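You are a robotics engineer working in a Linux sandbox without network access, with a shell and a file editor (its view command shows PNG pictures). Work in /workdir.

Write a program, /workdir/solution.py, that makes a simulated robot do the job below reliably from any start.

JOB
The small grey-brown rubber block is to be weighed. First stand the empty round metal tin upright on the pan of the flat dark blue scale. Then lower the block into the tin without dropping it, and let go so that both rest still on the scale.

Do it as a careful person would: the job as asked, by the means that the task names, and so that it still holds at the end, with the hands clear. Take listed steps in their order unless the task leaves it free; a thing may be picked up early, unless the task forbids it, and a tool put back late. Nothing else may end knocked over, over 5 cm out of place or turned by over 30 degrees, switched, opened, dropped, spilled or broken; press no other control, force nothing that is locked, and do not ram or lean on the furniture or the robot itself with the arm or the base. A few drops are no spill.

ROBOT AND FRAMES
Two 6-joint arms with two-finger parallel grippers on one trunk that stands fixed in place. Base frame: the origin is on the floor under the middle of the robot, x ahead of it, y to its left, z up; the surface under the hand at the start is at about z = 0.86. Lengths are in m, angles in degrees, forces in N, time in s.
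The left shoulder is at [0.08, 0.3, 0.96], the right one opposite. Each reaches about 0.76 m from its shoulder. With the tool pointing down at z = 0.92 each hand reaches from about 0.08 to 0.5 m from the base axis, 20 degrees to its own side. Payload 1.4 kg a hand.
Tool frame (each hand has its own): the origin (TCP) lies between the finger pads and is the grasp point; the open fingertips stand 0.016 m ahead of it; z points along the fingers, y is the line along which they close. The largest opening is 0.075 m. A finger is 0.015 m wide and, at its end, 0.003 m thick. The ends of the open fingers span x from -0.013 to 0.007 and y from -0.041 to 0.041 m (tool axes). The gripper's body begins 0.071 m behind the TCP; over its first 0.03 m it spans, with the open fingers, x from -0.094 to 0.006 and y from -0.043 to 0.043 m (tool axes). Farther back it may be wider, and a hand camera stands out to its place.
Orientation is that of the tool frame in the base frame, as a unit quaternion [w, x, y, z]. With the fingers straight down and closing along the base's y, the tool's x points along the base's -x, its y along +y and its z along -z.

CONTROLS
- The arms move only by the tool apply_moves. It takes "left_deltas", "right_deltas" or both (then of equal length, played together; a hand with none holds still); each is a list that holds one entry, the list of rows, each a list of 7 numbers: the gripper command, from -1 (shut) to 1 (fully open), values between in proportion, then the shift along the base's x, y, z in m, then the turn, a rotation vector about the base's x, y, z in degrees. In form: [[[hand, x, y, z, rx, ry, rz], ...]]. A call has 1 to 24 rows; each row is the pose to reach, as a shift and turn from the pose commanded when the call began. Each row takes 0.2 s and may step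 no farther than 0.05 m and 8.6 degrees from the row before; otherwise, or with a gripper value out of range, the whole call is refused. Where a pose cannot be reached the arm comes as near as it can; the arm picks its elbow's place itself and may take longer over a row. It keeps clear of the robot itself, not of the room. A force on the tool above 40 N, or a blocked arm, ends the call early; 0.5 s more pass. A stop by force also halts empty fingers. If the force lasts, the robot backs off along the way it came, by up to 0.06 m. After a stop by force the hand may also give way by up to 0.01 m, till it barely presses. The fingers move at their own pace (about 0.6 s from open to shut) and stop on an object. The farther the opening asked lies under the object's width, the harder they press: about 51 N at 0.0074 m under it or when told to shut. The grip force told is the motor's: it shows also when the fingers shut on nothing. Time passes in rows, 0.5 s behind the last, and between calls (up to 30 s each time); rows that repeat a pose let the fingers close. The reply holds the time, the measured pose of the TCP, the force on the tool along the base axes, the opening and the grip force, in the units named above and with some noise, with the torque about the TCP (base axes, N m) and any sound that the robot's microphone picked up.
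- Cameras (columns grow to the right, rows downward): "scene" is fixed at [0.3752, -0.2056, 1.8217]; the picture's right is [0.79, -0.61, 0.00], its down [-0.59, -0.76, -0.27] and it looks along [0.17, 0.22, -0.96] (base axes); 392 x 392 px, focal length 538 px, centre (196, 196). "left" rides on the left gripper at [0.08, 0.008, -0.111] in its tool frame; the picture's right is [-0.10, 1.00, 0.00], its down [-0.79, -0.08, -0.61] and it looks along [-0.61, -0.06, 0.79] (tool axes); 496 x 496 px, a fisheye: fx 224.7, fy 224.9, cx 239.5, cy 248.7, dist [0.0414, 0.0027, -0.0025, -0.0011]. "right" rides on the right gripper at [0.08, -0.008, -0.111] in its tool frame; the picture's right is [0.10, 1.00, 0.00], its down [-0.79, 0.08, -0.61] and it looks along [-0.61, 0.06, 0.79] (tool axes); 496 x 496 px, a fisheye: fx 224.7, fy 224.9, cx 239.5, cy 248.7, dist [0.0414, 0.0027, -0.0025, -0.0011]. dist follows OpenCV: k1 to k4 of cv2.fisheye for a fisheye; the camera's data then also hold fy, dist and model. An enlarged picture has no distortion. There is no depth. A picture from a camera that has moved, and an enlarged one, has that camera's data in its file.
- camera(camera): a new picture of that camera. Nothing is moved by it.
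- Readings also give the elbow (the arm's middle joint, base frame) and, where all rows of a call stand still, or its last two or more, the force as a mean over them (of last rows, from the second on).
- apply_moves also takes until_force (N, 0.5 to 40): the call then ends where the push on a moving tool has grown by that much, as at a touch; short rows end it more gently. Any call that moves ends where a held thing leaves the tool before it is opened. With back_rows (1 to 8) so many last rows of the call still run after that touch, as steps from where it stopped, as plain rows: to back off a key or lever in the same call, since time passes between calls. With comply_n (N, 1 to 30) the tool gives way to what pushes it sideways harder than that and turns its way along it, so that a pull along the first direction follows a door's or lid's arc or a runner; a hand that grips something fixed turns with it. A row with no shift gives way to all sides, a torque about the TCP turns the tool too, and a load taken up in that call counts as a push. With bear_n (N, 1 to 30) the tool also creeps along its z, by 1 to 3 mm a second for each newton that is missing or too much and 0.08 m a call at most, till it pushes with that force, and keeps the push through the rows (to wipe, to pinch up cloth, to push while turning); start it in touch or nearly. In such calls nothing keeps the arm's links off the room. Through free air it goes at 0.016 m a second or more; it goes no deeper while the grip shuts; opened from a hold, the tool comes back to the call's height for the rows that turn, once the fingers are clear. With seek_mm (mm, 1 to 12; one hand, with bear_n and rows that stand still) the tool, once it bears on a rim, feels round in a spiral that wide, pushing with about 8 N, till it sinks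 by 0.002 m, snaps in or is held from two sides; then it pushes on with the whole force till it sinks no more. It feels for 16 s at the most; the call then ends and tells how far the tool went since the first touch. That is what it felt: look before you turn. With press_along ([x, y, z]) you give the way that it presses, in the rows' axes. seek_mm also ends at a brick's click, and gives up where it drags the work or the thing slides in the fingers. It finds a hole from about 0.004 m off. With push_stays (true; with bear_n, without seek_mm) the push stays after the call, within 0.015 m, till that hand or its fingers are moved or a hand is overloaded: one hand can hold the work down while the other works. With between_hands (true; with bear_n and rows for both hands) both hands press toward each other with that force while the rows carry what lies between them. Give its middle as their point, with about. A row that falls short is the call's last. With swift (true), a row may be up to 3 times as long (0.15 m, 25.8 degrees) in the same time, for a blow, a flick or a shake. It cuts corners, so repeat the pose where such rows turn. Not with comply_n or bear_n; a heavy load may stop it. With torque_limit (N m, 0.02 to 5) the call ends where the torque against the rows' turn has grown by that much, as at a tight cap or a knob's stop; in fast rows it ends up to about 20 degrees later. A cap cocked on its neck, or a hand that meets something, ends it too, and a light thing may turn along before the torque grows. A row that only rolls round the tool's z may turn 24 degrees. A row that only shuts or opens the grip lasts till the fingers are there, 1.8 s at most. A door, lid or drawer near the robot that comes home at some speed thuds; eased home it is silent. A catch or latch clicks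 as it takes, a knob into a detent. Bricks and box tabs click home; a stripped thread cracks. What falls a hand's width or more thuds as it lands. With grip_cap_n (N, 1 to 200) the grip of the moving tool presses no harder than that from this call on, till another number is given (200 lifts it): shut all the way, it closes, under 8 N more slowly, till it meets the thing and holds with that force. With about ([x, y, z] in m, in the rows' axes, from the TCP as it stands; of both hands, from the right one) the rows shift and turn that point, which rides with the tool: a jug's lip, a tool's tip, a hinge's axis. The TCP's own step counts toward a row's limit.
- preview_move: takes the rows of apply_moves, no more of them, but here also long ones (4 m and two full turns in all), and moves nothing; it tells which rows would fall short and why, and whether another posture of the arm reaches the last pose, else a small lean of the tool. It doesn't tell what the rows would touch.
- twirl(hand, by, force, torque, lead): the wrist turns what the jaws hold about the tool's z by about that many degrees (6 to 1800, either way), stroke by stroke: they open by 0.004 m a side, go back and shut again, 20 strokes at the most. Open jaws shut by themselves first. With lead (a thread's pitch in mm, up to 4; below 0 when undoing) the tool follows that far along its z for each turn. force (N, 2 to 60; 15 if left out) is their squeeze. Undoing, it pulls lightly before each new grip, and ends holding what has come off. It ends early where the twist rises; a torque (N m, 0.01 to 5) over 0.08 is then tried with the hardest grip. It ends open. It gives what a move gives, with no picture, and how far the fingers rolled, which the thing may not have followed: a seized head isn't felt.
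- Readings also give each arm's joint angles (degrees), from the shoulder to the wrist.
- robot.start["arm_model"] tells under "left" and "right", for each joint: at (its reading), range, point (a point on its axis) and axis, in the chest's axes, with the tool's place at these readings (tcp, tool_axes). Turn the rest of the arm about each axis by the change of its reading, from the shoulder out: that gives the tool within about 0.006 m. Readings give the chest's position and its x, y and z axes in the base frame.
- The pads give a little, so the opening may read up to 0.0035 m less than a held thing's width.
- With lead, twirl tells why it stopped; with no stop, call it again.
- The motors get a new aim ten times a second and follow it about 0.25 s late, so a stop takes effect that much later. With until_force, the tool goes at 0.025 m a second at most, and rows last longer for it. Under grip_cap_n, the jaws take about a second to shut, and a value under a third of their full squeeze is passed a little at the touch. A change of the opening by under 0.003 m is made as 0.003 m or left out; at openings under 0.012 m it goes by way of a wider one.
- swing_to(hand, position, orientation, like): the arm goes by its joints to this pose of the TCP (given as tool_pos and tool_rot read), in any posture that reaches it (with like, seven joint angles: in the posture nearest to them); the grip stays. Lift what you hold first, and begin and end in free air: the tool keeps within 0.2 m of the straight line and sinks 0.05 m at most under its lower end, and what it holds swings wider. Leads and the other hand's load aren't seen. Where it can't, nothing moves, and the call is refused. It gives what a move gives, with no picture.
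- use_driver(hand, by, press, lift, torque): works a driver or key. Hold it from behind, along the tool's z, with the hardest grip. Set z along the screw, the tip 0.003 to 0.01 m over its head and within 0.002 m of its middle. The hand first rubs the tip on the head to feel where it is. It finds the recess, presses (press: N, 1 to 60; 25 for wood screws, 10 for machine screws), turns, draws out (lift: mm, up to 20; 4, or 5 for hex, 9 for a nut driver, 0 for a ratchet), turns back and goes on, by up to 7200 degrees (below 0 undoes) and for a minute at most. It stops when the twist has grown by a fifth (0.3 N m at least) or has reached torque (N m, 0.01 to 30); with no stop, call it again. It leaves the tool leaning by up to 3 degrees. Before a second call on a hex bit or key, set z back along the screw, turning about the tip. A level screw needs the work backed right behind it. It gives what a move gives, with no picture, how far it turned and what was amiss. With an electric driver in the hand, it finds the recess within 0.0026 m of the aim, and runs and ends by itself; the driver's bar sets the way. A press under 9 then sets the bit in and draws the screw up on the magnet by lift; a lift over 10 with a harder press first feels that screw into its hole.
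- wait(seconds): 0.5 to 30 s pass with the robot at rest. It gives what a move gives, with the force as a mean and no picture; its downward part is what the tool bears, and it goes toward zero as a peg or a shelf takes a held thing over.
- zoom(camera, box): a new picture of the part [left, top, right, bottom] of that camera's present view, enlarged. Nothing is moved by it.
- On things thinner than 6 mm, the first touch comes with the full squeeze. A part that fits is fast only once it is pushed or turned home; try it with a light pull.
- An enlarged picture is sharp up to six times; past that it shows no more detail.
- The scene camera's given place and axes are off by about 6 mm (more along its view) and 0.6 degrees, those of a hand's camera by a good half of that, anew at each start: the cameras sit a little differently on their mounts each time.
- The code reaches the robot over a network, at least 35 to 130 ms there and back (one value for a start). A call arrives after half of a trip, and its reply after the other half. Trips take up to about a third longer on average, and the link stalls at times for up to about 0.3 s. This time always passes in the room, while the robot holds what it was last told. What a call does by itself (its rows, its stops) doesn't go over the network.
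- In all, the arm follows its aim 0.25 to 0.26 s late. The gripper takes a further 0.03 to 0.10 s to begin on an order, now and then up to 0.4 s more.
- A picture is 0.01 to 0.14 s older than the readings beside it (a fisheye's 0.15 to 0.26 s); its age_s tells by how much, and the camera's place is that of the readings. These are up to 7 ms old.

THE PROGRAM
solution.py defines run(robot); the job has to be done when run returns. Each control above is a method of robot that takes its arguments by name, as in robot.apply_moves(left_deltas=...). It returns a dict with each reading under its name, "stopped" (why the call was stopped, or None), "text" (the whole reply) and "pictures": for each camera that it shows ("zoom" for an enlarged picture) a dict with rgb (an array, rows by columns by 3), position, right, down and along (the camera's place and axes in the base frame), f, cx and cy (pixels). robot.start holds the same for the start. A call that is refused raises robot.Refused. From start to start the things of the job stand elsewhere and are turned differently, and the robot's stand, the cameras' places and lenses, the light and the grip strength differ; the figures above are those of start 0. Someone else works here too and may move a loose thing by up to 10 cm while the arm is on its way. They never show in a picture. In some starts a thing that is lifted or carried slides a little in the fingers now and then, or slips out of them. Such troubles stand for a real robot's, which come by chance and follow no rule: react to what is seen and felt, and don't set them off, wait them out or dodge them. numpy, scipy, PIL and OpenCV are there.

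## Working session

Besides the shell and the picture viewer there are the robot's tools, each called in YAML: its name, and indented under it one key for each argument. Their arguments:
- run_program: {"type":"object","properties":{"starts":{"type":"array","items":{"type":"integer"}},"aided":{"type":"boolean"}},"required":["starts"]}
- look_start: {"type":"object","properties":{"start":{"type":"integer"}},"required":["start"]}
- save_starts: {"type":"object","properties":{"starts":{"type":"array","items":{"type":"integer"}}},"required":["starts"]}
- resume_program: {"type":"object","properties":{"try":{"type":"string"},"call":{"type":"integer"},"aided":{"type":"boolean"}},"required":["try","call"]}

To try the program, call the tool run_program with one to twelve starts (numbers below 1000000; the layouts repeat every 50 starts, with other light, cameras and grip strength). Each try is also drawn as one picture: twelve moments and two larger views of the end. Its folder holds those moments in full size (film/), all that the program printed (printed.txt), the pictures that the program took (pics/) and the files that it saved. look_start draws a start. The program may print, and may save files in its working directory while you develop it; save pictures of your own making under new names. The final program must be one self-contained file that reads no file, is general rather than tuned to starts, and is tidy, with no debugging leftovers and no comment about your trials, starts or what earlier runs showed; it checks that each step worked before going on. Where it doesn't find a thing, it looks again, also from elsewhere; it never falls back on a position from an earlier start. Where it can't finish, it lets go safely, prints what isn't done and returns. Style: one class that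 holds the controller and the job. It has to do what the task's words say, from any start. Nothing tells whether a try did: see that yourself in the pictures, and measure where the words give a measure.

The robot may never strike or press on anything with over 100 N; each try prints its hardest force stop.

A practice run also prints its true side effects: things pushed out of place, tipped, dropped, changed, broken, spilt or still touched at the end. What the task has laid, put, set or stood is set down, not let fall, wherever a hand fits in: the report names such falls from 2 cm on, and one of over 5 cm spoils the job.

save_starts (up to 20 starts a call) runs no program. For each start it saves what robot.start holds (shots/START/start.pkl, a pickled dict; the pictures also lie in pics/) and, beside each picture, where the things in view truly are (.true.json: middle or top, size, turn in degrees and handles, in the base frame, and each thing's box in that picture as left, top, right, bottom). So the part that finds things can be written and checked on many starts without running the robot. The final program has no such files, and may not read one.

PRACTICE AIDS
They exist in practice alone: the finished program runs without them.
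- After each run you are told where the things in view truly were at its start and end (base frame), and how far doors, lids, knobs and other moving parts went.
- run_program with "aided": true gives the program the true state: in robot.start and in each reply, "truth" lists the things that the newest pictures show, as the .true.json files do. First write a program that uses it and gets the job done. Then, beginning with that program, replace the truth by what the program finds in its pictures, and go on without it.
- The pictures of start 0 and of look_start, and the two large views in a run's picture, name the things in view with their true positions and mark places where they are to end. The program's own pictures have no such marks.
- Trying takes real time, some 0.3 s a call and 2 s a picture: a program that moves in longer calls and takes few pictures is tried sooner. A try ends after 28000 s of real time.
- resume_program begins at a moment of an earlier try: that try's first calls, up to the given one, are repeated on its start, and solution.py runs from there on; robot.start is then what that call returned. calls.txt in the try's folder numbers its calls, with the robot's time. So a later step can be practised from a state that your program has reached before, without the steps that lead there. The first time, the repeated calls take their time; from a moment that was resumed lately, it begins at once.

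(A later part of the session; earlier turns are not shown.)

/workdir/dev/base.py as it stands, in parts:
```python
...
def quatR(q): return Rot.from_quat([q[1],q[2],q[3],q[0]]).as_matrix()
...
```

run_program:
  starts: [0,3,4]
  aided: true

```text
start 0: the program ran to its end; ended at 57 s after 58 calls; force stops 0; side effects: none; picture: runs/004_start0/film.png
truly, at the start (base frame, m): tack tin middle [0.647, -0.147, 0.885], turned -3.0 degrees; bench scale pan top [0.598, 0.081, 0.882], turned -90.0 degrees; crepe rubber block middle [0.506, -0.107, 0.871], turned 101.0 degrees; tissue sheet middle [0.54, -0.51, 0.86], its own corners [[0.678, -0.653, 0.86], [0.662, -0.353, 0.86], [0.402, -0.367, 0.86], [0.418, -0.667, 0.86]], 100% lying open; bench scale middle [0.58, 0.081, 0.871], turned -90.0 degrees; bench scale tare button middle [0.479, 0.003, 0.883], slid to -0.0 (shut 0.0, open 0.002); inspection ticket middle [0.79, -0.25, 0.86], turned -89.0 degrees; inspection ticket middle [0.79, -0.47, 0.86], turned -89.0 degrees
truly, at the end (base frame, m): tack tin middle [0.647, -0.147, 0.885], turned -3.0 degrees; bench scale pan top [0.598, 0.081, 0.882], turned -90.0 degrees; crepe rubber block middle [0.506, -0.107, 0.871], turned 101.0 degrees; tissue sheet middle [0.54, -0.51, 0.86], its own corners [[0.678, -0.653, 0.86], [0.662, -0.353, 0.86], [0.402, -0.367, 0.86], [0.418, -0.667, 0.86]], 100% lying open
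truly, parts that move: bench scale tare button slides from 0 (shut) to 2 (open) mm: -0 at the start, -0 to -0 on the way, -0 at the end; detector switch turns from 0 (shut) to 90 (open) degrees: 0 at the start, 0 to 0 on the way, 0 at the end
 err mm [-1.2 -1.1  3. ] rot [-0.1 -0.4  0.3] F [-6.3, 0.2, -1.4] q [20.9, 36.6, 0.0, 58.1, 64.2, 75.6, -34.0] w 0.0751 t 26.5
left cmd [0.4839 0.1215 1.    ] err mm [-1.   0.9  4.4] rot [-0.2 -0.4  0. ] F [-4.1, 2.7, -2.6] q [22.8, 44.6, 0.0, 35.9, 84.1, 90.0, 0.0] w 0.0751 t 28.6
left cmd [0.3  0.42 1.  ] err mm [-0.8  2.  -1.3] rot [ 0.4 -0.1  0.2] F [4.1, 1.6, 2.3] q [-26.8, -0.5, 0.0, 100.0, 70.3, 90.0, -1.6] w 0.0751 t 31.3
right cmd [ 0.3827 -0.0636  1.    ] err mm [-4.2  0.2  4.5] rot [ 0.2 -0.2 -0.2] F [-7.5, -7.6, -5.6] q [36.6, 30.0, 0.0, 60.0, 79.7, 90.2, 0.6] w 0.0751 t 34.4
right cmd [ 0.4311 -0.0281  1.    ] err mm [0.9 0.9 6. ] rot [ 0.4 -0.6  0.1] F [-7.0, -4.3, -2.2] q [36.3, 45.9, 0.0, 33.0, 85.4, 90.0, -0.1] w 0.0751 t 36.0
right cmd [ 0.4311 -0.0281  0.95  ] err mm [ 0.1  0.5 -4.3] rot [-0.4  0.5  0.1] F [-0.1, 0.1, -0.2] q [36.3, 41.0, 0.0, 55.9, 68.7, 90.0, 0.0] w 0.0751 t 37.6
right cmd [ 0.4311 -0.0281  1.    ] err mm [-0.3  0.4  0.8] rot [ 0.1 -0.2  0.1] F [-4.9, -2.5, -2.4] q [36.3, 44.8, 0.0, 36.4, 83.5, 90.0, -0.1] w 0.0751 t 39.1
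right cmd [ 0.4633 -0.0045  1.    ] err mm [ 0.5  1.9 -5.1] rot [0.1 0.4 0. ] F [4.4, 2.5, 2.2] q [36.3, 35.6, 0.0, 56.6, 58.1, 89.8, 0.2] w 0.0751 t 40.6
right cmd [0.5037 0.0251 0.98  ] err mm [0.2 0.8 8.8] rot [ 0.6 -0.5  0. ] F [-1.4, 0.1, 1.1] q [36.2, 36.2, 0.0, 61.6, 41.4, 89.8, 0.1] w 0.0751 t 42.2
right cmd [0.5037 0.0251 0.95  ] err mm [-0.4  0.3  5.3] rot [ 0.4 -0.2 -0. ] F [0.2, 0.6, 0.3] q [36.2, 36.1, 0.0, 69.1, 34.4, 89.9, 0.1] w 0.0751 t 43.5
right cmd [0.544  0.0546 0.96  ] err mm [-2.8 -0.2  6.1] rot [ 0.3 -0.2  0.1] F [-5.5, -4.4, -1.7] q [36.3, 44.8, 0.0, 54.6, 35.2, 89.9, 0.1] w 0.0751 t 45.0
right cmd [ 0.4633 -0.0045  1.    ] err mm [ 1.3  1.5 -6.4] rot [-0.   0.2  0.1] F [3.9, 2.7, 0.0] q [36.3, 35.5, 0.0, 57.0, 57.7, 89.9, -0.1] w 0.0751 t 46.7
right cmd [ 0.4472 -0.0163  0.97  ] err mm [-0.7 -0.3  3.5] rot [ 0.3 -0.4  0. ] F [-3.7, -2.6, -2.2] q [34.1, 36.7, 0.0, 58.0, 64.5, 75.2, -34.5] w 0.0751 t 48.8
right cmd [ 0.4472 -0.0163  0.97  ] err mm [-0.1 -0.8  1.9] rot [ 0.2 -0.1  0.5] F [-4.6, -4.2, -2.1] q [38.3, 37.0, 0.0, 57.8, 64.5, 104.4, 33.9] w 0.0751 t 51.8
right cmd [ 0.4311 -0.0281  1.    ] err mm [-1.4  1.   1.2] rot [ 0.2 -0.4 -0. ] F [-3.3, -2.2, -2.1] q [36.5, 44.2, 0.0, 37.4, 82.9, 90.2, 0.3] w 0.0751 t 53.9
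right cmd [ 0.3  -0.42  1.  ] err mm [ 1.8  0.6 -1.9] rot [-0.6 -0.5 -0.2] F [0.9, -0.1, -0.4] q [-26.1, -0.6, 0.0, 100.2, 69.8, 90.1, -0.8] w 0.0751 t 57.0

start 3: the program ran to its end; ended at 55 s after 58 calls; force stops 0; side effects: none; picture: runs/004_start3/film.png
truly, at the start (base frame, m): tack tin middle [0.678, -0.207, 0.885], turned -132.0 degrees; bench scale pan top [0.57, 0.05, 0.882], turned -90.0 degrees; crepe rubber block middle [0.475, -0.186, 0.871], turned 138.0 degrees; bench scale tare button middle [0.451, -0.028, 0.883], slid to -0.0 (shut 0.0, open 0.002); tissue sheet middle [0.59, -0.51, 0.86], its own corners [[0.728, -0.653, 0.86], [0.712, -0.353, 0.86], [0.452, -0.367, 0.86], [0.468, -0.667, 0.86]], 100% lying open; bench scale middle [0.552, 0.05, 0.871], turned -90.0 degrees; inspection ticket middle [0.84, -0.25, 0.86], turned -89.0 degrees; inspection ticket middle [0.84, -0.36, 0.86], turned -87.0 degrees
truly, at the end (base frame, m): tack tin middle [0.678, -0.207, 0.885], turned -132.0 degrees; bench scale pan top [0.57, 0.05, 0.882], turned -90.0 degrees; crepe rubber block middle [0.475, -0.186, 0.871], turned 138.0 degrees; tissue sheet middle [0.59, -0.51, 0.86], its own corners [[0.728, -0.653, 0.86], [0.712, -0.353, 0.86], [0.452, -0.367, 0.86], [0.468, -0.667, 0.86]], 100% lying open; bench scale tare button middle [0.451, -0.028, 0.883], slid to -0.0 (shut 0.0, open 0.002)
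truly, parts that move: bench scale tare button slides from 0 (shut) to 2 (open) mm: -0 at the start, -0 to -0 on the way, -0 at the end; detector switch turns from 0 (shut) to 90 (open) degrees: 0 at the start, 0 to 0 on the way, 0 at the end
9 0.0826 0.97  ] err mm [-0.7 -0.9  2.7] rot [ 0.  -0.3  0.4] F [-5.3, 1.6, -2.2] q [24.9, 37.1, 0.0, 57.4, 64.7, 75.5, -34.0] w 0.075 t 25.3
left cmd [0.4701 0.0916 1.    ] err mm [-0.3  1.5  2.8] rot [-0.2 -0.2 -0.3] F [-5.8, 3.2, -3.7] q [26.7, 44.7, 0.0, 36.0, 83.9, 89.8, -0.4] w 0.075 t 27.3
left cmd [0.3  0.42 1.  ] err mm [ 4.   2.8 -0.3] rot [ 0.4 -0.3  0.3] F [3.3, 1.0, 1.9] q [-26.5, 0.3, 0.0, 98.9, 70.4, 90.1, -1.1] w 0.075 t 30.2
right cmd [ 0.3859 -0.0681  1.    ] err mm [-1.3 -2.1  1.8] rot [ 0.1 -0.4 -0.5] F [-4.3, -2.9, -2.4] q [35.4, 30.0, 0.0, 60.6, 79.1, 90.3, 0.3] w 0.075 t 33.1
right cmd [ 0.4348 -0.0334  1.    ] err mm [ 0.5 -1.   3.5] rot [-0.1 -0.3 -0.3] F [-6.7, -4.3, -2.7] q [35.4, 45.3, 0.0, 34.8, 84.6, 90.3, 0.2] w 0.075 t 34.6
right cmd [ 0.4348 -0.0334  0.95  ] err mm [ 1.2 -0.4 -5.4] rot [-0.7  0.7 -0.3] F [7.1, 3.7, 1.7] q [35.4, 41.5, 0.0, 55.3, 69.2, 90.3, 0.2] w 0.075 t 36.0
right cmd [ 0.4348 -0.0334  1.    ] err mm [ 0.2 -1.5  2.5] rot [-0.1 -0.3 -0.3] F [-5.5, -4.6, -3.7] q [35.3, 45.2, 0.0, 35.3, 84.4, 90.3, 0.1] w 0.075 t 37.4
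right cmd [ 0.4674 -0.0102  1.    ] err mm [ 1.5 -0.4 -5.7] rot [-0.5  0.6 -0.2] F [3.9, 3.8, 1.8] q [35.3, 36.0, 0.0, 55.8, 59.0, 90.1, 0.1] w 0.075 t 38.9
right cmd [0.5082 0.0188 0.98  ] err mm [-0.2 -1.   7.4] rot [ 0.4 -0.7 -0.1] F [-2.0, -1.8, -0.8] q [35.4, 35.9, 0.0, 62.4, 41.0, 90.1, 0.0] w 0.075 t 40.3
right cmd [0.5082 0.0188 0.95  ] err mm [ 0.4 -0.4  4.9] rot [ 0.1 -0.4 -0.1] F [0.8, 1.2, 1.5] q [35.4, 36.1, 0.0, 69.2, 34.2, 90.1, 0.0] w 0.075 t 41.5
right cmd [0.5489 0.0478 0.96  ] err mm [ 0.9 -1.6  5.1] rot [ 0.3 -0.4 -0.2] F [3.8, 3.1, 2.1] q [35.3, 45.3, 0.0, 54.2, 35.0, 90.1, 0.0] w 0.075 t 43.2
right cmd [ 0.4674 -0.0102  1.    ] err mm [ 1.2  0.2 -4.9] rot [0.  0.1 0. ] F [2.6, 1.1, -0.1] q [35.4, 35.1, 0.0, 57.4, 57.5, 89.9, -0.1] w 0.075 t 44.8
right cmd [ 0.4511 -0.0218  0.97  ] err mm [-1.6  1.   2.2] rot [ 0.1 -0.4 -0. ] F [-5.0, -2.2, -2.5] q [33.5, 36.9, 0.0, 57.9, 64.5, 75.4, -34.2] w 0.075 t 46.8
right cmd [ 0.4511 -0.0218  0.97  ] err mm [ 0.1 -1.5  2.4] rot [ 0.6 -0.3  0.2] F [-3.8, -4.4, -2.0] q [37.4, 36.4, 0.0, 58.7, 63.8, 104.3, 34.2] w 0.075 t 49.6
right cmd [ 0.4348 -0.0334  1.    ] err mm [-0.9  1.2  3.4] rot [ 0.3 -0.7 -0.3] F [-5.7, -3.7, -4.1] q [35.7, 44.4, 0.0, 36.5, 83.4, 90.4, 0.6] w 0.075 t 51.7
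right cmd [ 0.3  -0.42  1.  ] err mm [-1.2  0.1  0. ] rot [-0.5 -0.  -0.3] F [-2.1, 2.6, -2.3] q [-26.3, -0.8, 0.0, 99.9, 70.6, 90.2, -1.1] w 0.075 t 54.7

start 4: the program ran to its end; ended at 56 s after 58 calls; force stops 0; side effects: none; picture: runs/004_start4/film.png
truly, at the start (base frame, m): tack tin middle [0.603, -0.209, 0.885], turned 13.0 degrees; bench scale pan top [0.548, -0.008, 0.882], turned -90.0 degrees; crepe rubber block middle [0.388, -0.221, 0.871], turned 136.0 degrees; tissue sheet middle [0.49, -0.46, 0.86], its own corners [[0.628, -0.603, 0.86], [0.612, -0.303, 0.86], [0.352, -0.317, 0.86], [0.368, -0.617, 0.86]], 100% lying open; bench scale tare button middle [0.429, -0.086, 0.883], slid to -0.0 (shut 0.0, open 0.002); bench scale middle [0.53, -0.008, 0.871], turned -90.0 degrees; inspection ticket middle [0.74, -0.31, 0.86], turned -87.0 degrees; inspection ticket middle [0.74, -0.2, 0.86], turned -89.0 degrees
truly, at the end (base frame, m): tack tin middle [0.603, -0.209, 0.885], turned 13.0 degrees; bench scale pan top [0.548, -0.008, 0.882], turned -90.0 degrees; crepe rubber block middle [0.388, -0.221, 0.871], turned 136.0 degrees; tissue sheet middle [0.49, -0.46, 0.86], its own corners [[0.628, -0.603, 0.86], [0.612, -0.303, 0.86], [0.352, -0.317, 0.86], [0.368, -0.617, 0.86]], 100% lying open; bench scale tare button middle [0.429, -0.086, 0.883], slid to -0.0 (shut 0.0, open 0.002)
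truly, parts that move: bench scale tare button slides from 0 (shut) to 2 (open) mm: -0 at the start, -0 to -0 on the way, -0 at the end; detector switch turns from 0 (shut) to 90 (open) degrees: 0 at the start, 0 to 0 on the way, 0 at the end
d [0.4615 0.0369 0.97  ] err mm [-0.4 -0.2  2.4] rot [ 0.1 -0.4  0. ] F [-6.7, 3.3, -4.0] q [31.2, 37.1, 0.0, 57.5, 64.8, 75.4, -34.5] w 0.075 t 25.9
left cmd [0.4447 0.0479 1.    ] err mm [1.2 0.8 4. ] rot [-0.5 -0.8 -0.2] F [-0.7, 0.1, 0.2] q [33.1, 44.3, 0.0, 36.5, 83.2, 90.0, -0.3] w 0.075 t 28.0
left cmd [0.3  0.42 1.  ] err mm [ 2.4  2.  -0.6] rot [ 0.5 -0.2  0.3] F [0.6, -0.1, -0.8] q [-26.4, 0.0, 0.0, 99.4, 70.3, 90.2, -1.1] w 0.075 t 30.9
right cmd [ 0.3998 -0.0889  1.    ] err mm [-0.6 -0.1  0.6] rot [ 0.4 -0.4 -0.3] F [-5.0, -4.0, -2.5] q [31.8, 30.3, 0.0, 60.4, 78.7, 89.9, 0.2] w 0.075 t 33.7
right cmd [ 0.4507 -0.0572  1.    ] err mm [-0.1 -0.2 -2. ] rot [-0.2  0.3 -0. ] F [-6.9, -3.8, -5.7] q [31.8, 45.6, 0.0, 35.6, 84.1, 90.0, 0.1] w 0.075 t 35.2
right cmd [ 0.4507 -0.0572  0.95  ] err mm [ 1.3  0.4 -7.2] rot [-0.6  0.9 -0.2] F [5.1, 4.3, 1.3] q [31.8, 41.7, 0.0, 55.3, 69.1, 90.1, 0.1] w 0.075 t 36.7
right cmd [ 0.4507 -0.0572  1.    ] err mm [4.3 2.2 1.5] rot [ 0.5 -0.8 -0.1] F [-5.3, -3.0, -4.1] q [31.8, 46.1, 0.0, 34.0, 84.0, 90.0, 0.1] w 0.075 t 38.1
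right cmd [ 0.4847 -0.0361  1.    ] err mm [ 2.4  0.2 -1.6] rot [-0.1 -0.  -0.1] F [5.2, 4.2, 4.2] q [31.8, 35.7, 0.0, 55.7, 58.7, 90.1, 0.0] w 0.075 t 39.6
right cmd [ 0.5272 -0.0098  0.98  ] err mm [ 1.3 -0.3 11.4] rot [ 0.5 -1.  -0. ] F [0.0, 0.0, 1.9] q [31.8, 36.0, 0.0, 61.5, 41.4, 90.1, -0.1] w 0.075 t 41.1
right cmd [ 0.5272 -0.0098  0.95  ] err mm [ 1.4 -0.4  5. ] rot [ 0.1 -0.5 -0.2] F [0.9, 1.3, 2.5] q [31.8, 36.3, 0.0, 68.9, 34.3, 90.1, -0.1] w 0.075 t 42.4
right cmd [0.5697 0.0166 0.96  ] err mm [2.8 0.2 6.2] rot [ 0.4 -0.7 -0.1] F [0.7, 0.5, 1.7] q [31.7, 45.9, 0.0, 52.8, 35.5, 90.0, 0.0] w 0.075 t 43.9
right cmd [ 0.4847 -0.0361  1.    ] err mm [ 1.   0.3 -6.6] rot [-0.4  0.6  0.1] F [1.8, 0.2, -0.9] q [31.8, 35.9, 0.0, 56.3, 58.5, 90.0, -0.1] w 0.075 t 45.6
right cmd [ 0.4677 -0.0467  0.97  ] err mm [-0.1  0.4  4.7] rot [ 0.1 -1.  -0.2] F [0.3, 1.4, 1.1] q [29.8, 36.5, 0.0, 58.0, 64.2, 75.6, -34.2] w 0.075 t 47.6
right cmd [ 0.4677 -0.0467  0.97  ] err mm [ 0.9 -1.8  2.3] rot [ 0.2 -0.3  0.1] F [-4.4, -4.1, -2.9] q [33.8, 36.9, 0.0, 57.8, 64.5, 104.7, 34.2] w 0.075 t 50.5
right cmd [ 0.4507 -0.0572  1.    ] err mm [0.1 1.2 3.6] rot [ 0.2 -0.6 -0.2] F [-7.1, -3.4, -3.6] q [32.0, 45.0, 0.0, 35.3, 84.0, 90.2, 0.3] w 0.075 t 52.6
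right cmd [ 0.3  -0.42  1.  ] err mm [ 0.3 -2.8 -2. ] rot [-0.2  0.2 -0.2] F [0.1, 0.4, -0.7] q [-26.8, 0.0, 0.0, 99.6, 70.4, 90.0, -1.6] w 0.075 t 55.5
```

```bash
cd /workdir; cat > dev/sheet.py <<'E'
import sys,pickle,numpy as np,cv2
def sheet(ims,name,cols=4,size=392,labels=None):
    out=[]
    for i,im in enumerate(ims):
        im=cv2.resize(np.ascontiguousarray(im[:,:,::-1]),(size,size),interpolation=cv2.INTER_AREA)
        cv2.putText(im,str(labels[i] if labels else i),(4,16),0,0.5,(0,255,255),1); out.append(im)
    while len(out)%cols: out.append(np.zeros_like(out[0]))
    cv2.imwrite(name,np.vstack([np.hstack(out[k:k+cols]) for k in range(0,len(out),cols)]))
def pic(d): return list(d['pictures'].values())[0]
E
python3 - <<'E'
import sys; sys.path.insert(0,'/workdir/dev')
from sheet import *
ims=[]
for s in(0,3,4): ims+=[pic(d)['rgb'] for d in pickle.load(open(f'/workdir/runs/004_start{s}/log.pkl','rb'))[:4]]
sheet(ims,'/workdir/v.png')
L=pickle.load(open(f'/workdir/runs/004_start3/log.pkl','rb'))[4:]
sheet([pic(L[i])['rgb'][::-1,::-1] for i in (0,2,4,5,7,9,12,14,16,18,21,22)],'/workdir/v2.png')
E
```

```text
(no output)
```

View /workdir/v.png

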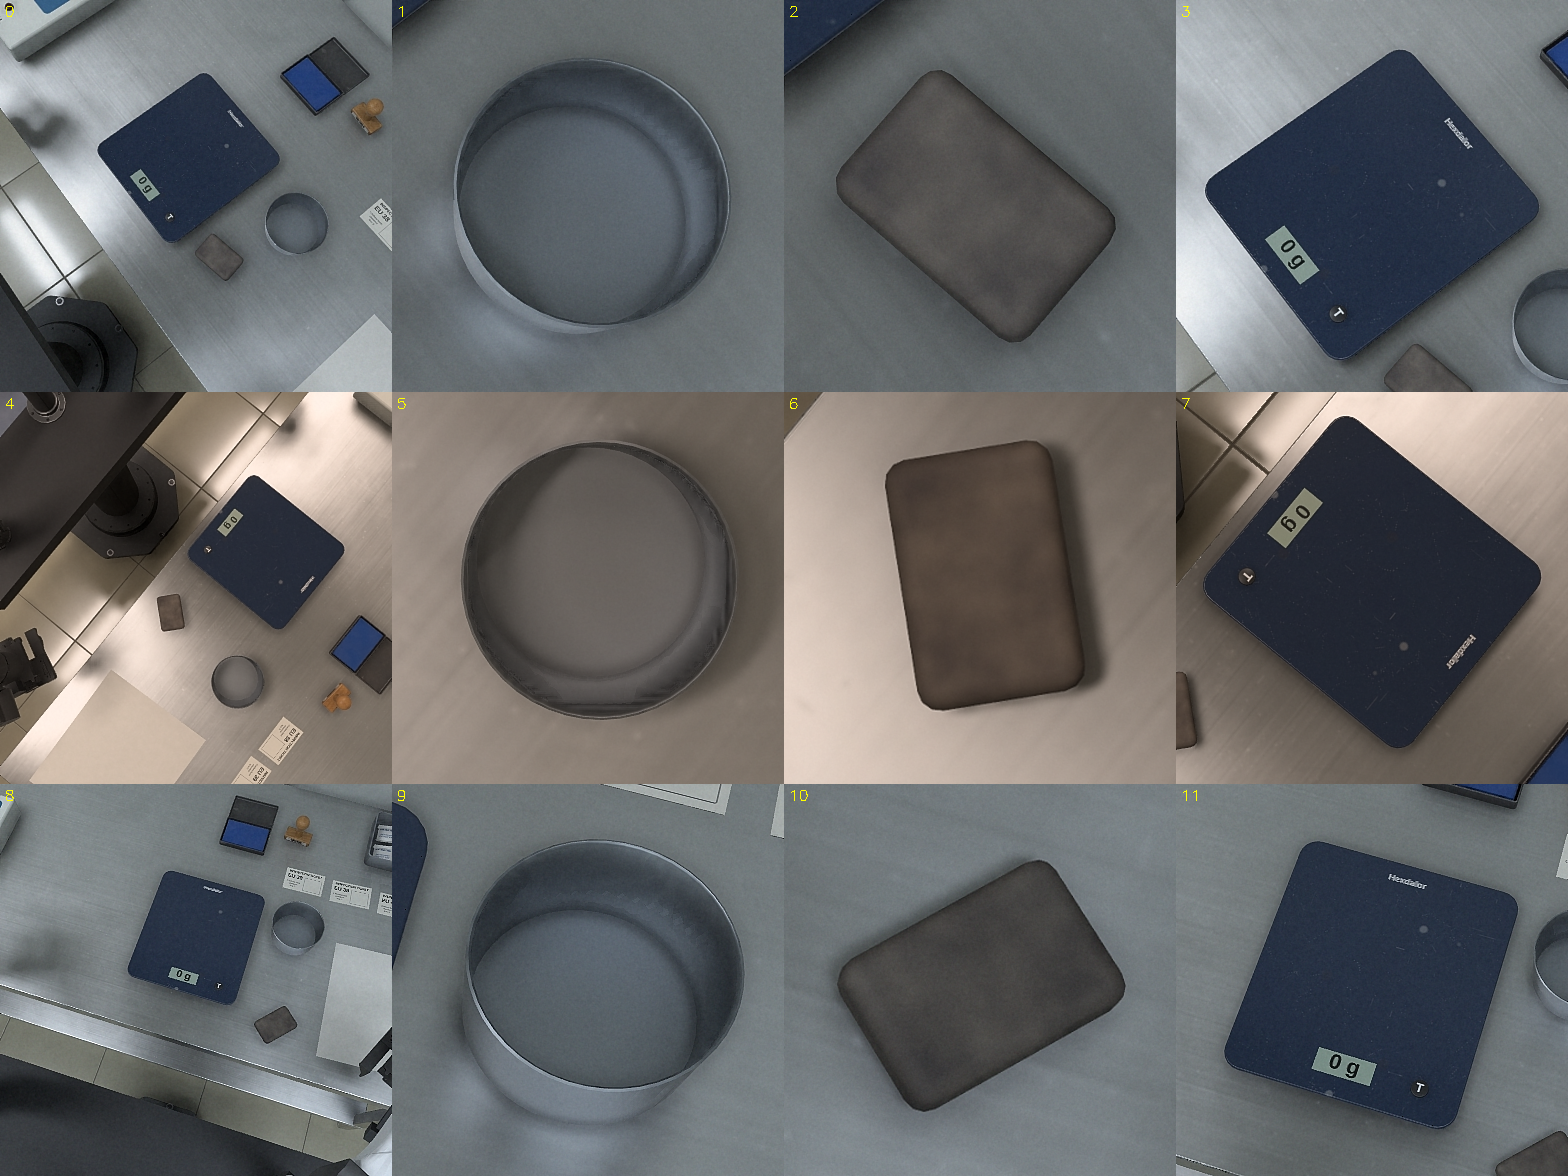

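View /workdir/v2.png

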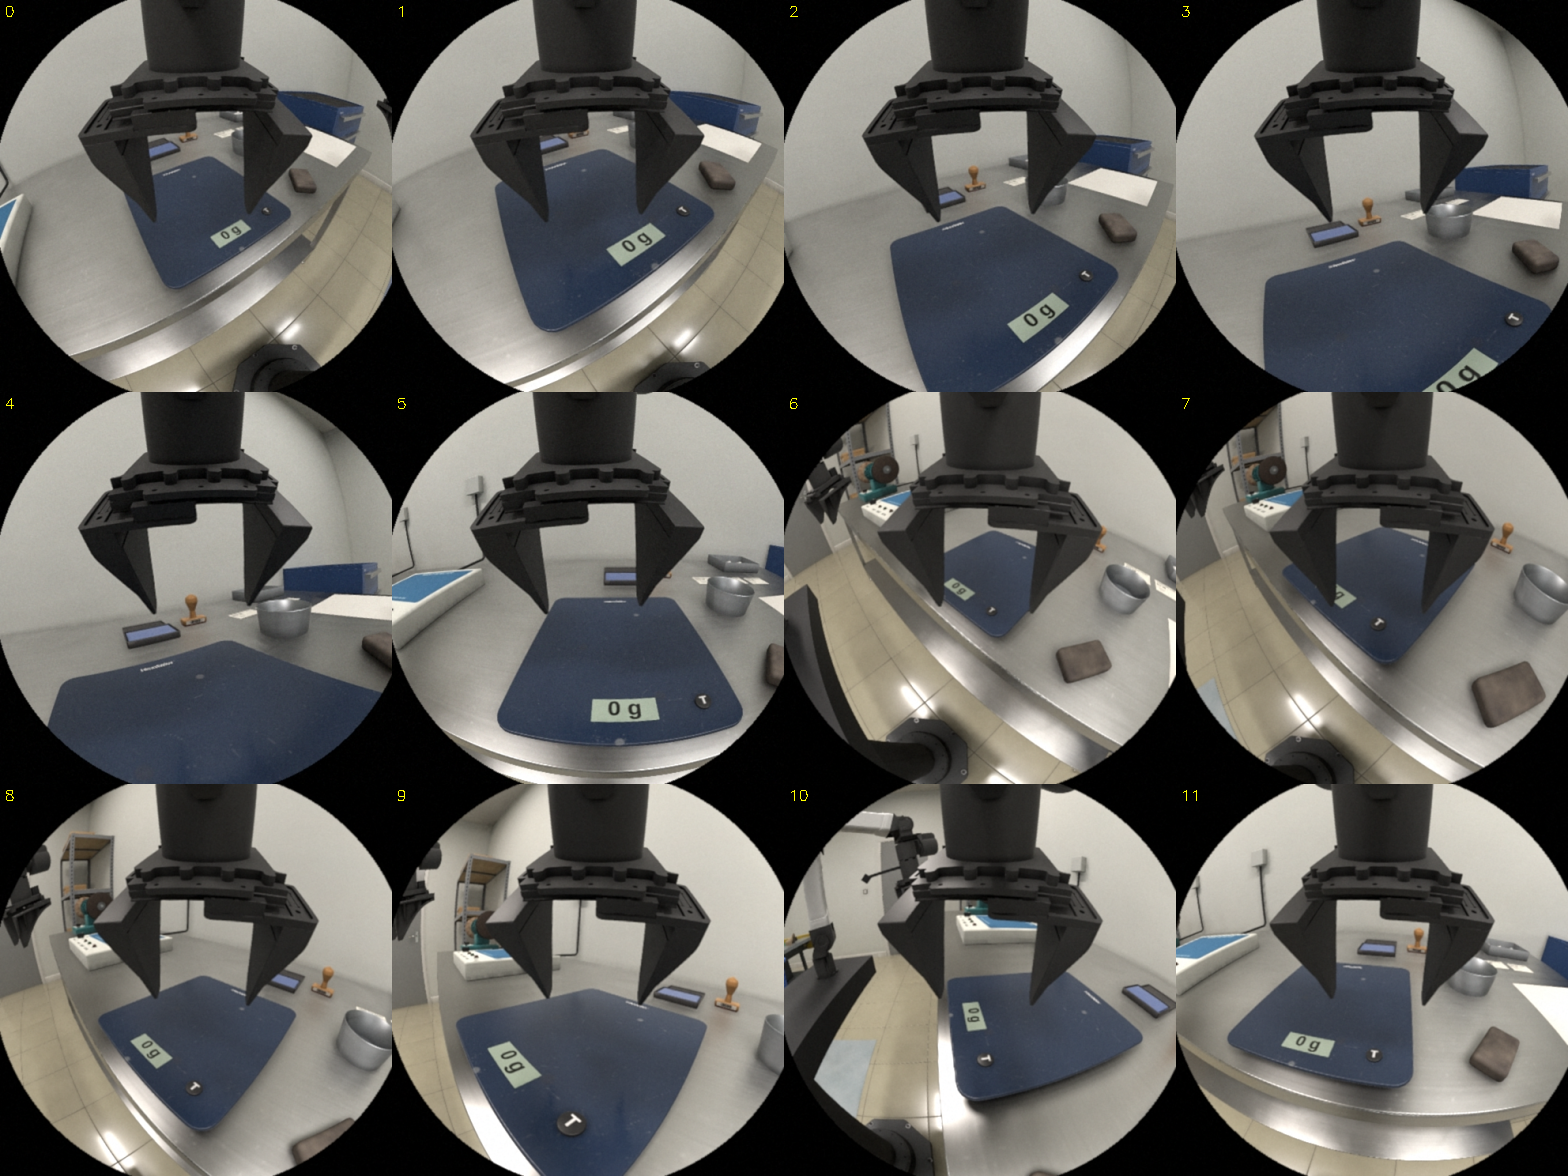

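```bash
cd /workdir; cat > dev/vis0.py <<'E'
import numpy as np, cv2
from scipy.spatial.transform import Rotation as Rot
from scipy.spatial import ConvexHull
def unit(v): return v/np.linalg.norm(v,axis=-1,keepdims=True)
def rv(v): return Rot.from_rotvec(v).as_matrix()
class View:
    def __init__(s,pic):
        s.p=np.array(pic['position'],float)
        A=np.array([pic['right'],pic['down'],pic['along']],float); u,_,v=np.linalg.svd(A); s.A=u@v
        s.f=np.array([pic['f'],pic.get('fy',pic['f'])]); s.c=np.array([pic['cx'],pic['cy']])-0.5
        s.dist=pic.get('dist') if pic.get('model')=='fisheye' else None
        s.rgb=pic['rgb']
        im=np.log(cv2.GaussianBlur(pic['rgb'].astype(np.float32),(0,0),0.8)+12)
        s.lum=im.mean(2); s.red=im[...,0]-im[...,2]
    def project(s,P):
        d=(P-s.p)@s.A.T
        if s.dist is None: return s.c+s.f*d[...,:2]/np.maximum(d[...,2:],1e-6)
        r=np.maximum(np.hypot(d[...,0],d[...,1]),1e-9); t=np.arctan2(r,d[...,2]); k=s.dist
        td=t*(1+t**2*(k[0]+t**2*(k[1]+t**2*(k[2]+t**2*k[3]))))
        return s.c+s.f*d[...,:2]*(td/r)[...,None]
def sample(im,uv):
    return cv2.remap(im,uv[...,0].astype(np.float32),uv[...,1].astype(np.float32),cv2.INTER_LINEAR,borderMode=cv2.BORDER_REPLICATE)
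def slab(l,w,zs,r):
    a=np.radians(np.linspace(0,90,7)); P=[]
    for sx,sy in((1,1),(-1,1),(-1,-1),(1,-1)):
        for z,ins in zs: P+=[[sx*(l/2-r+(r-ins)*np.cos(t)),sy*(w/2-r+(r-ins)*np.sin(t)),z] for t in a]
    return np.array(P)
def outline(P,eye,n):
    w=unit(P.mean(0)-eye); u=unit(np.cross(w,[0.3,0.5,0.1])); v=np.cross(w,u)
    d=P-eye; q=np.c_[d@u,d@v]/(d@w)[:,None]
    if (d@w).min()<0.01: 
        q=P[:,:2]*[1,-1]
    h=ConvexHull(q).vertices; h=np.r_[h,h[0]]; V=P[h]
    U=unit(V-eye); L=np.r_[0,np.cumsum(np.linalg.norm(np.diff(U,axis=0),axis=1))]
    t=(np.arange(n)+0.5)/n*L[-1]
    at=lambda t:np.stack([np.interp(t,L,V[:,k]) for k in range(3)],1)
    return at(t),unit(at(t+L[-1]*1e-3)-at(t-L[-1]*1e-3))
E
cat > dev/cal.py <<'E'
import sys,pickle; sys.path.insert(0,'dev')
from vis0 import *; from sheet import *; from base import quatR
SC=slab(0.27,0.24,[(0.011,0),(0.007,0)],0.018)
def fit(v,c0):
    p=c0.copy(); R=np.eye(3)
    for W in (30,30,20,20,12,8,5,3,3,2,2):
        eye=R.T@(v.p-p); Q,T=outline(SC,eye,300)
        P=p+Q@R.T; uv=v.project(P); t=unit(v.project(P+1e-3*T@R.T)-uv); n=np.c_[t[:,1],-t[:,0]]
        if ((uv-uv.mean(0))*n).sum()<0: n=-n
        s=np.arange(-W-1,W+1.01,0.5); g=uv[:,None]+s[None,:,None]*n[:,None]
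        red=sample(v.red,g); lum=sample(v.lum,g)
        r=np.minimum((red[:,4:]-red[:,:-4])*1.0,0.25)+0.3*np.minimum(np.abs(lum[:,4:]-lum[:,:-4]),1)*(red[:,:-4]<-0.2); s=s[2:-2]
        r=np.maximum(r,0)*np.exp(-0.5*(s/W)**2)
        k=r.argmax(1); best=r.max(1); w=(r/(best[:,None]+1e-6))**4*(np.abs(s[None]-s[k][:,None])<2); off=(w*s).sum(1)/(w.sum(1)+1e-9)
        ok=(np.linalg.norm(uv-v.c,axis=1)<235)&(best>0.1)&~((uv[:,1]>215)&(np.abs(uv[:,0]-240)<160)&(sample(v.lum,(uv+3*n)[None])[0]<4.3))
        J=np.stack([((v.project(P+1e-4*e)-uv)*n).sum(1)/1e-4 for e in np.eye(3)]+[((v.project(P+1e-4*np.cross(e,P-p))-uv)*n).sum(1)/1e-4 for e in np.eye(3)],1)
        d=np.zeros(6)
        for it in range(8):
            e=off-J@d; wt=ok/(1+(e/(0.25*W))**2)**(1 if it else 0)
            d=np.linalg.solve(J.T@(J*wt[:,None])+np.diag([1e4]*3+[1e2]*3),J.T@(wt*off))
        p=p+d[:3]; R=rv(d[3:])@R
    inl=ok&(np.abs(e)<1)
    return p,R,uv,inl,np.sqrt((e[inl]**2).mean())
rows=[]
for st in (0,3,4):
    L=pickle.load(open(f'runs/004_start{st}/log.pkl','rb')); ims=[]
    c=np.array([t for t in L[0]['truth'] if t['name']=='bench scale'][0]['centre'])
    for d in L[4:]:
        v=View(pic(d)); p,R,uv,inl,rms=fit(v,c); a=d['cam']
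        tp=np.array(d['read'][a+'_tool_pos']); tR=quatR(d['read'][a+'_tool_rot'])
        true=c+R.T@(tp-p); camtrue=c+R.T@(v.p-p)
        w=Rot.from_matrix(R.T).as_rotvec(degrees=True)
        az=np.arctan2(tp[1]-(0.3 if a=='left' else -0.3),tp[0]-0.06); Z=rv([0,0,az])
        print(st,a[0],'tcp err(arm axes)',(Z.T@(true-tp)*1000).round(1),'rot arm',(Z.T@w).round(1),'rot tool',(tR.T@w).round(1),inl.sum(),round(rms,2),d['read'][a+'_joint angles'])
        im=v.rgb.copy()
        for u,i in zip(uv,inl): cv2.circle(im,tuple(int(x) for x in u.round()),1,(0,255,0) if i else (255,0,0),-1)
        ims.append(im[::-1,::-1])
    if st==0: sheet(ims[::2],'v.png')
E
python3 dev/cal.py
```

```text
Traceback (most recent call last):
  File "/workdir/dev/cal.py", line 27, in <module>
    c=np.array([t for t in L[0]['truth'] if t['name']=='bench scale'][0]['centre'])
               ~~~~~~~~~~~~~~~~~~~~~~~~~~~~~~~~~~~~~~~~~~~~~~~~~~~~~~^^^
IndexError: list index out of range
```

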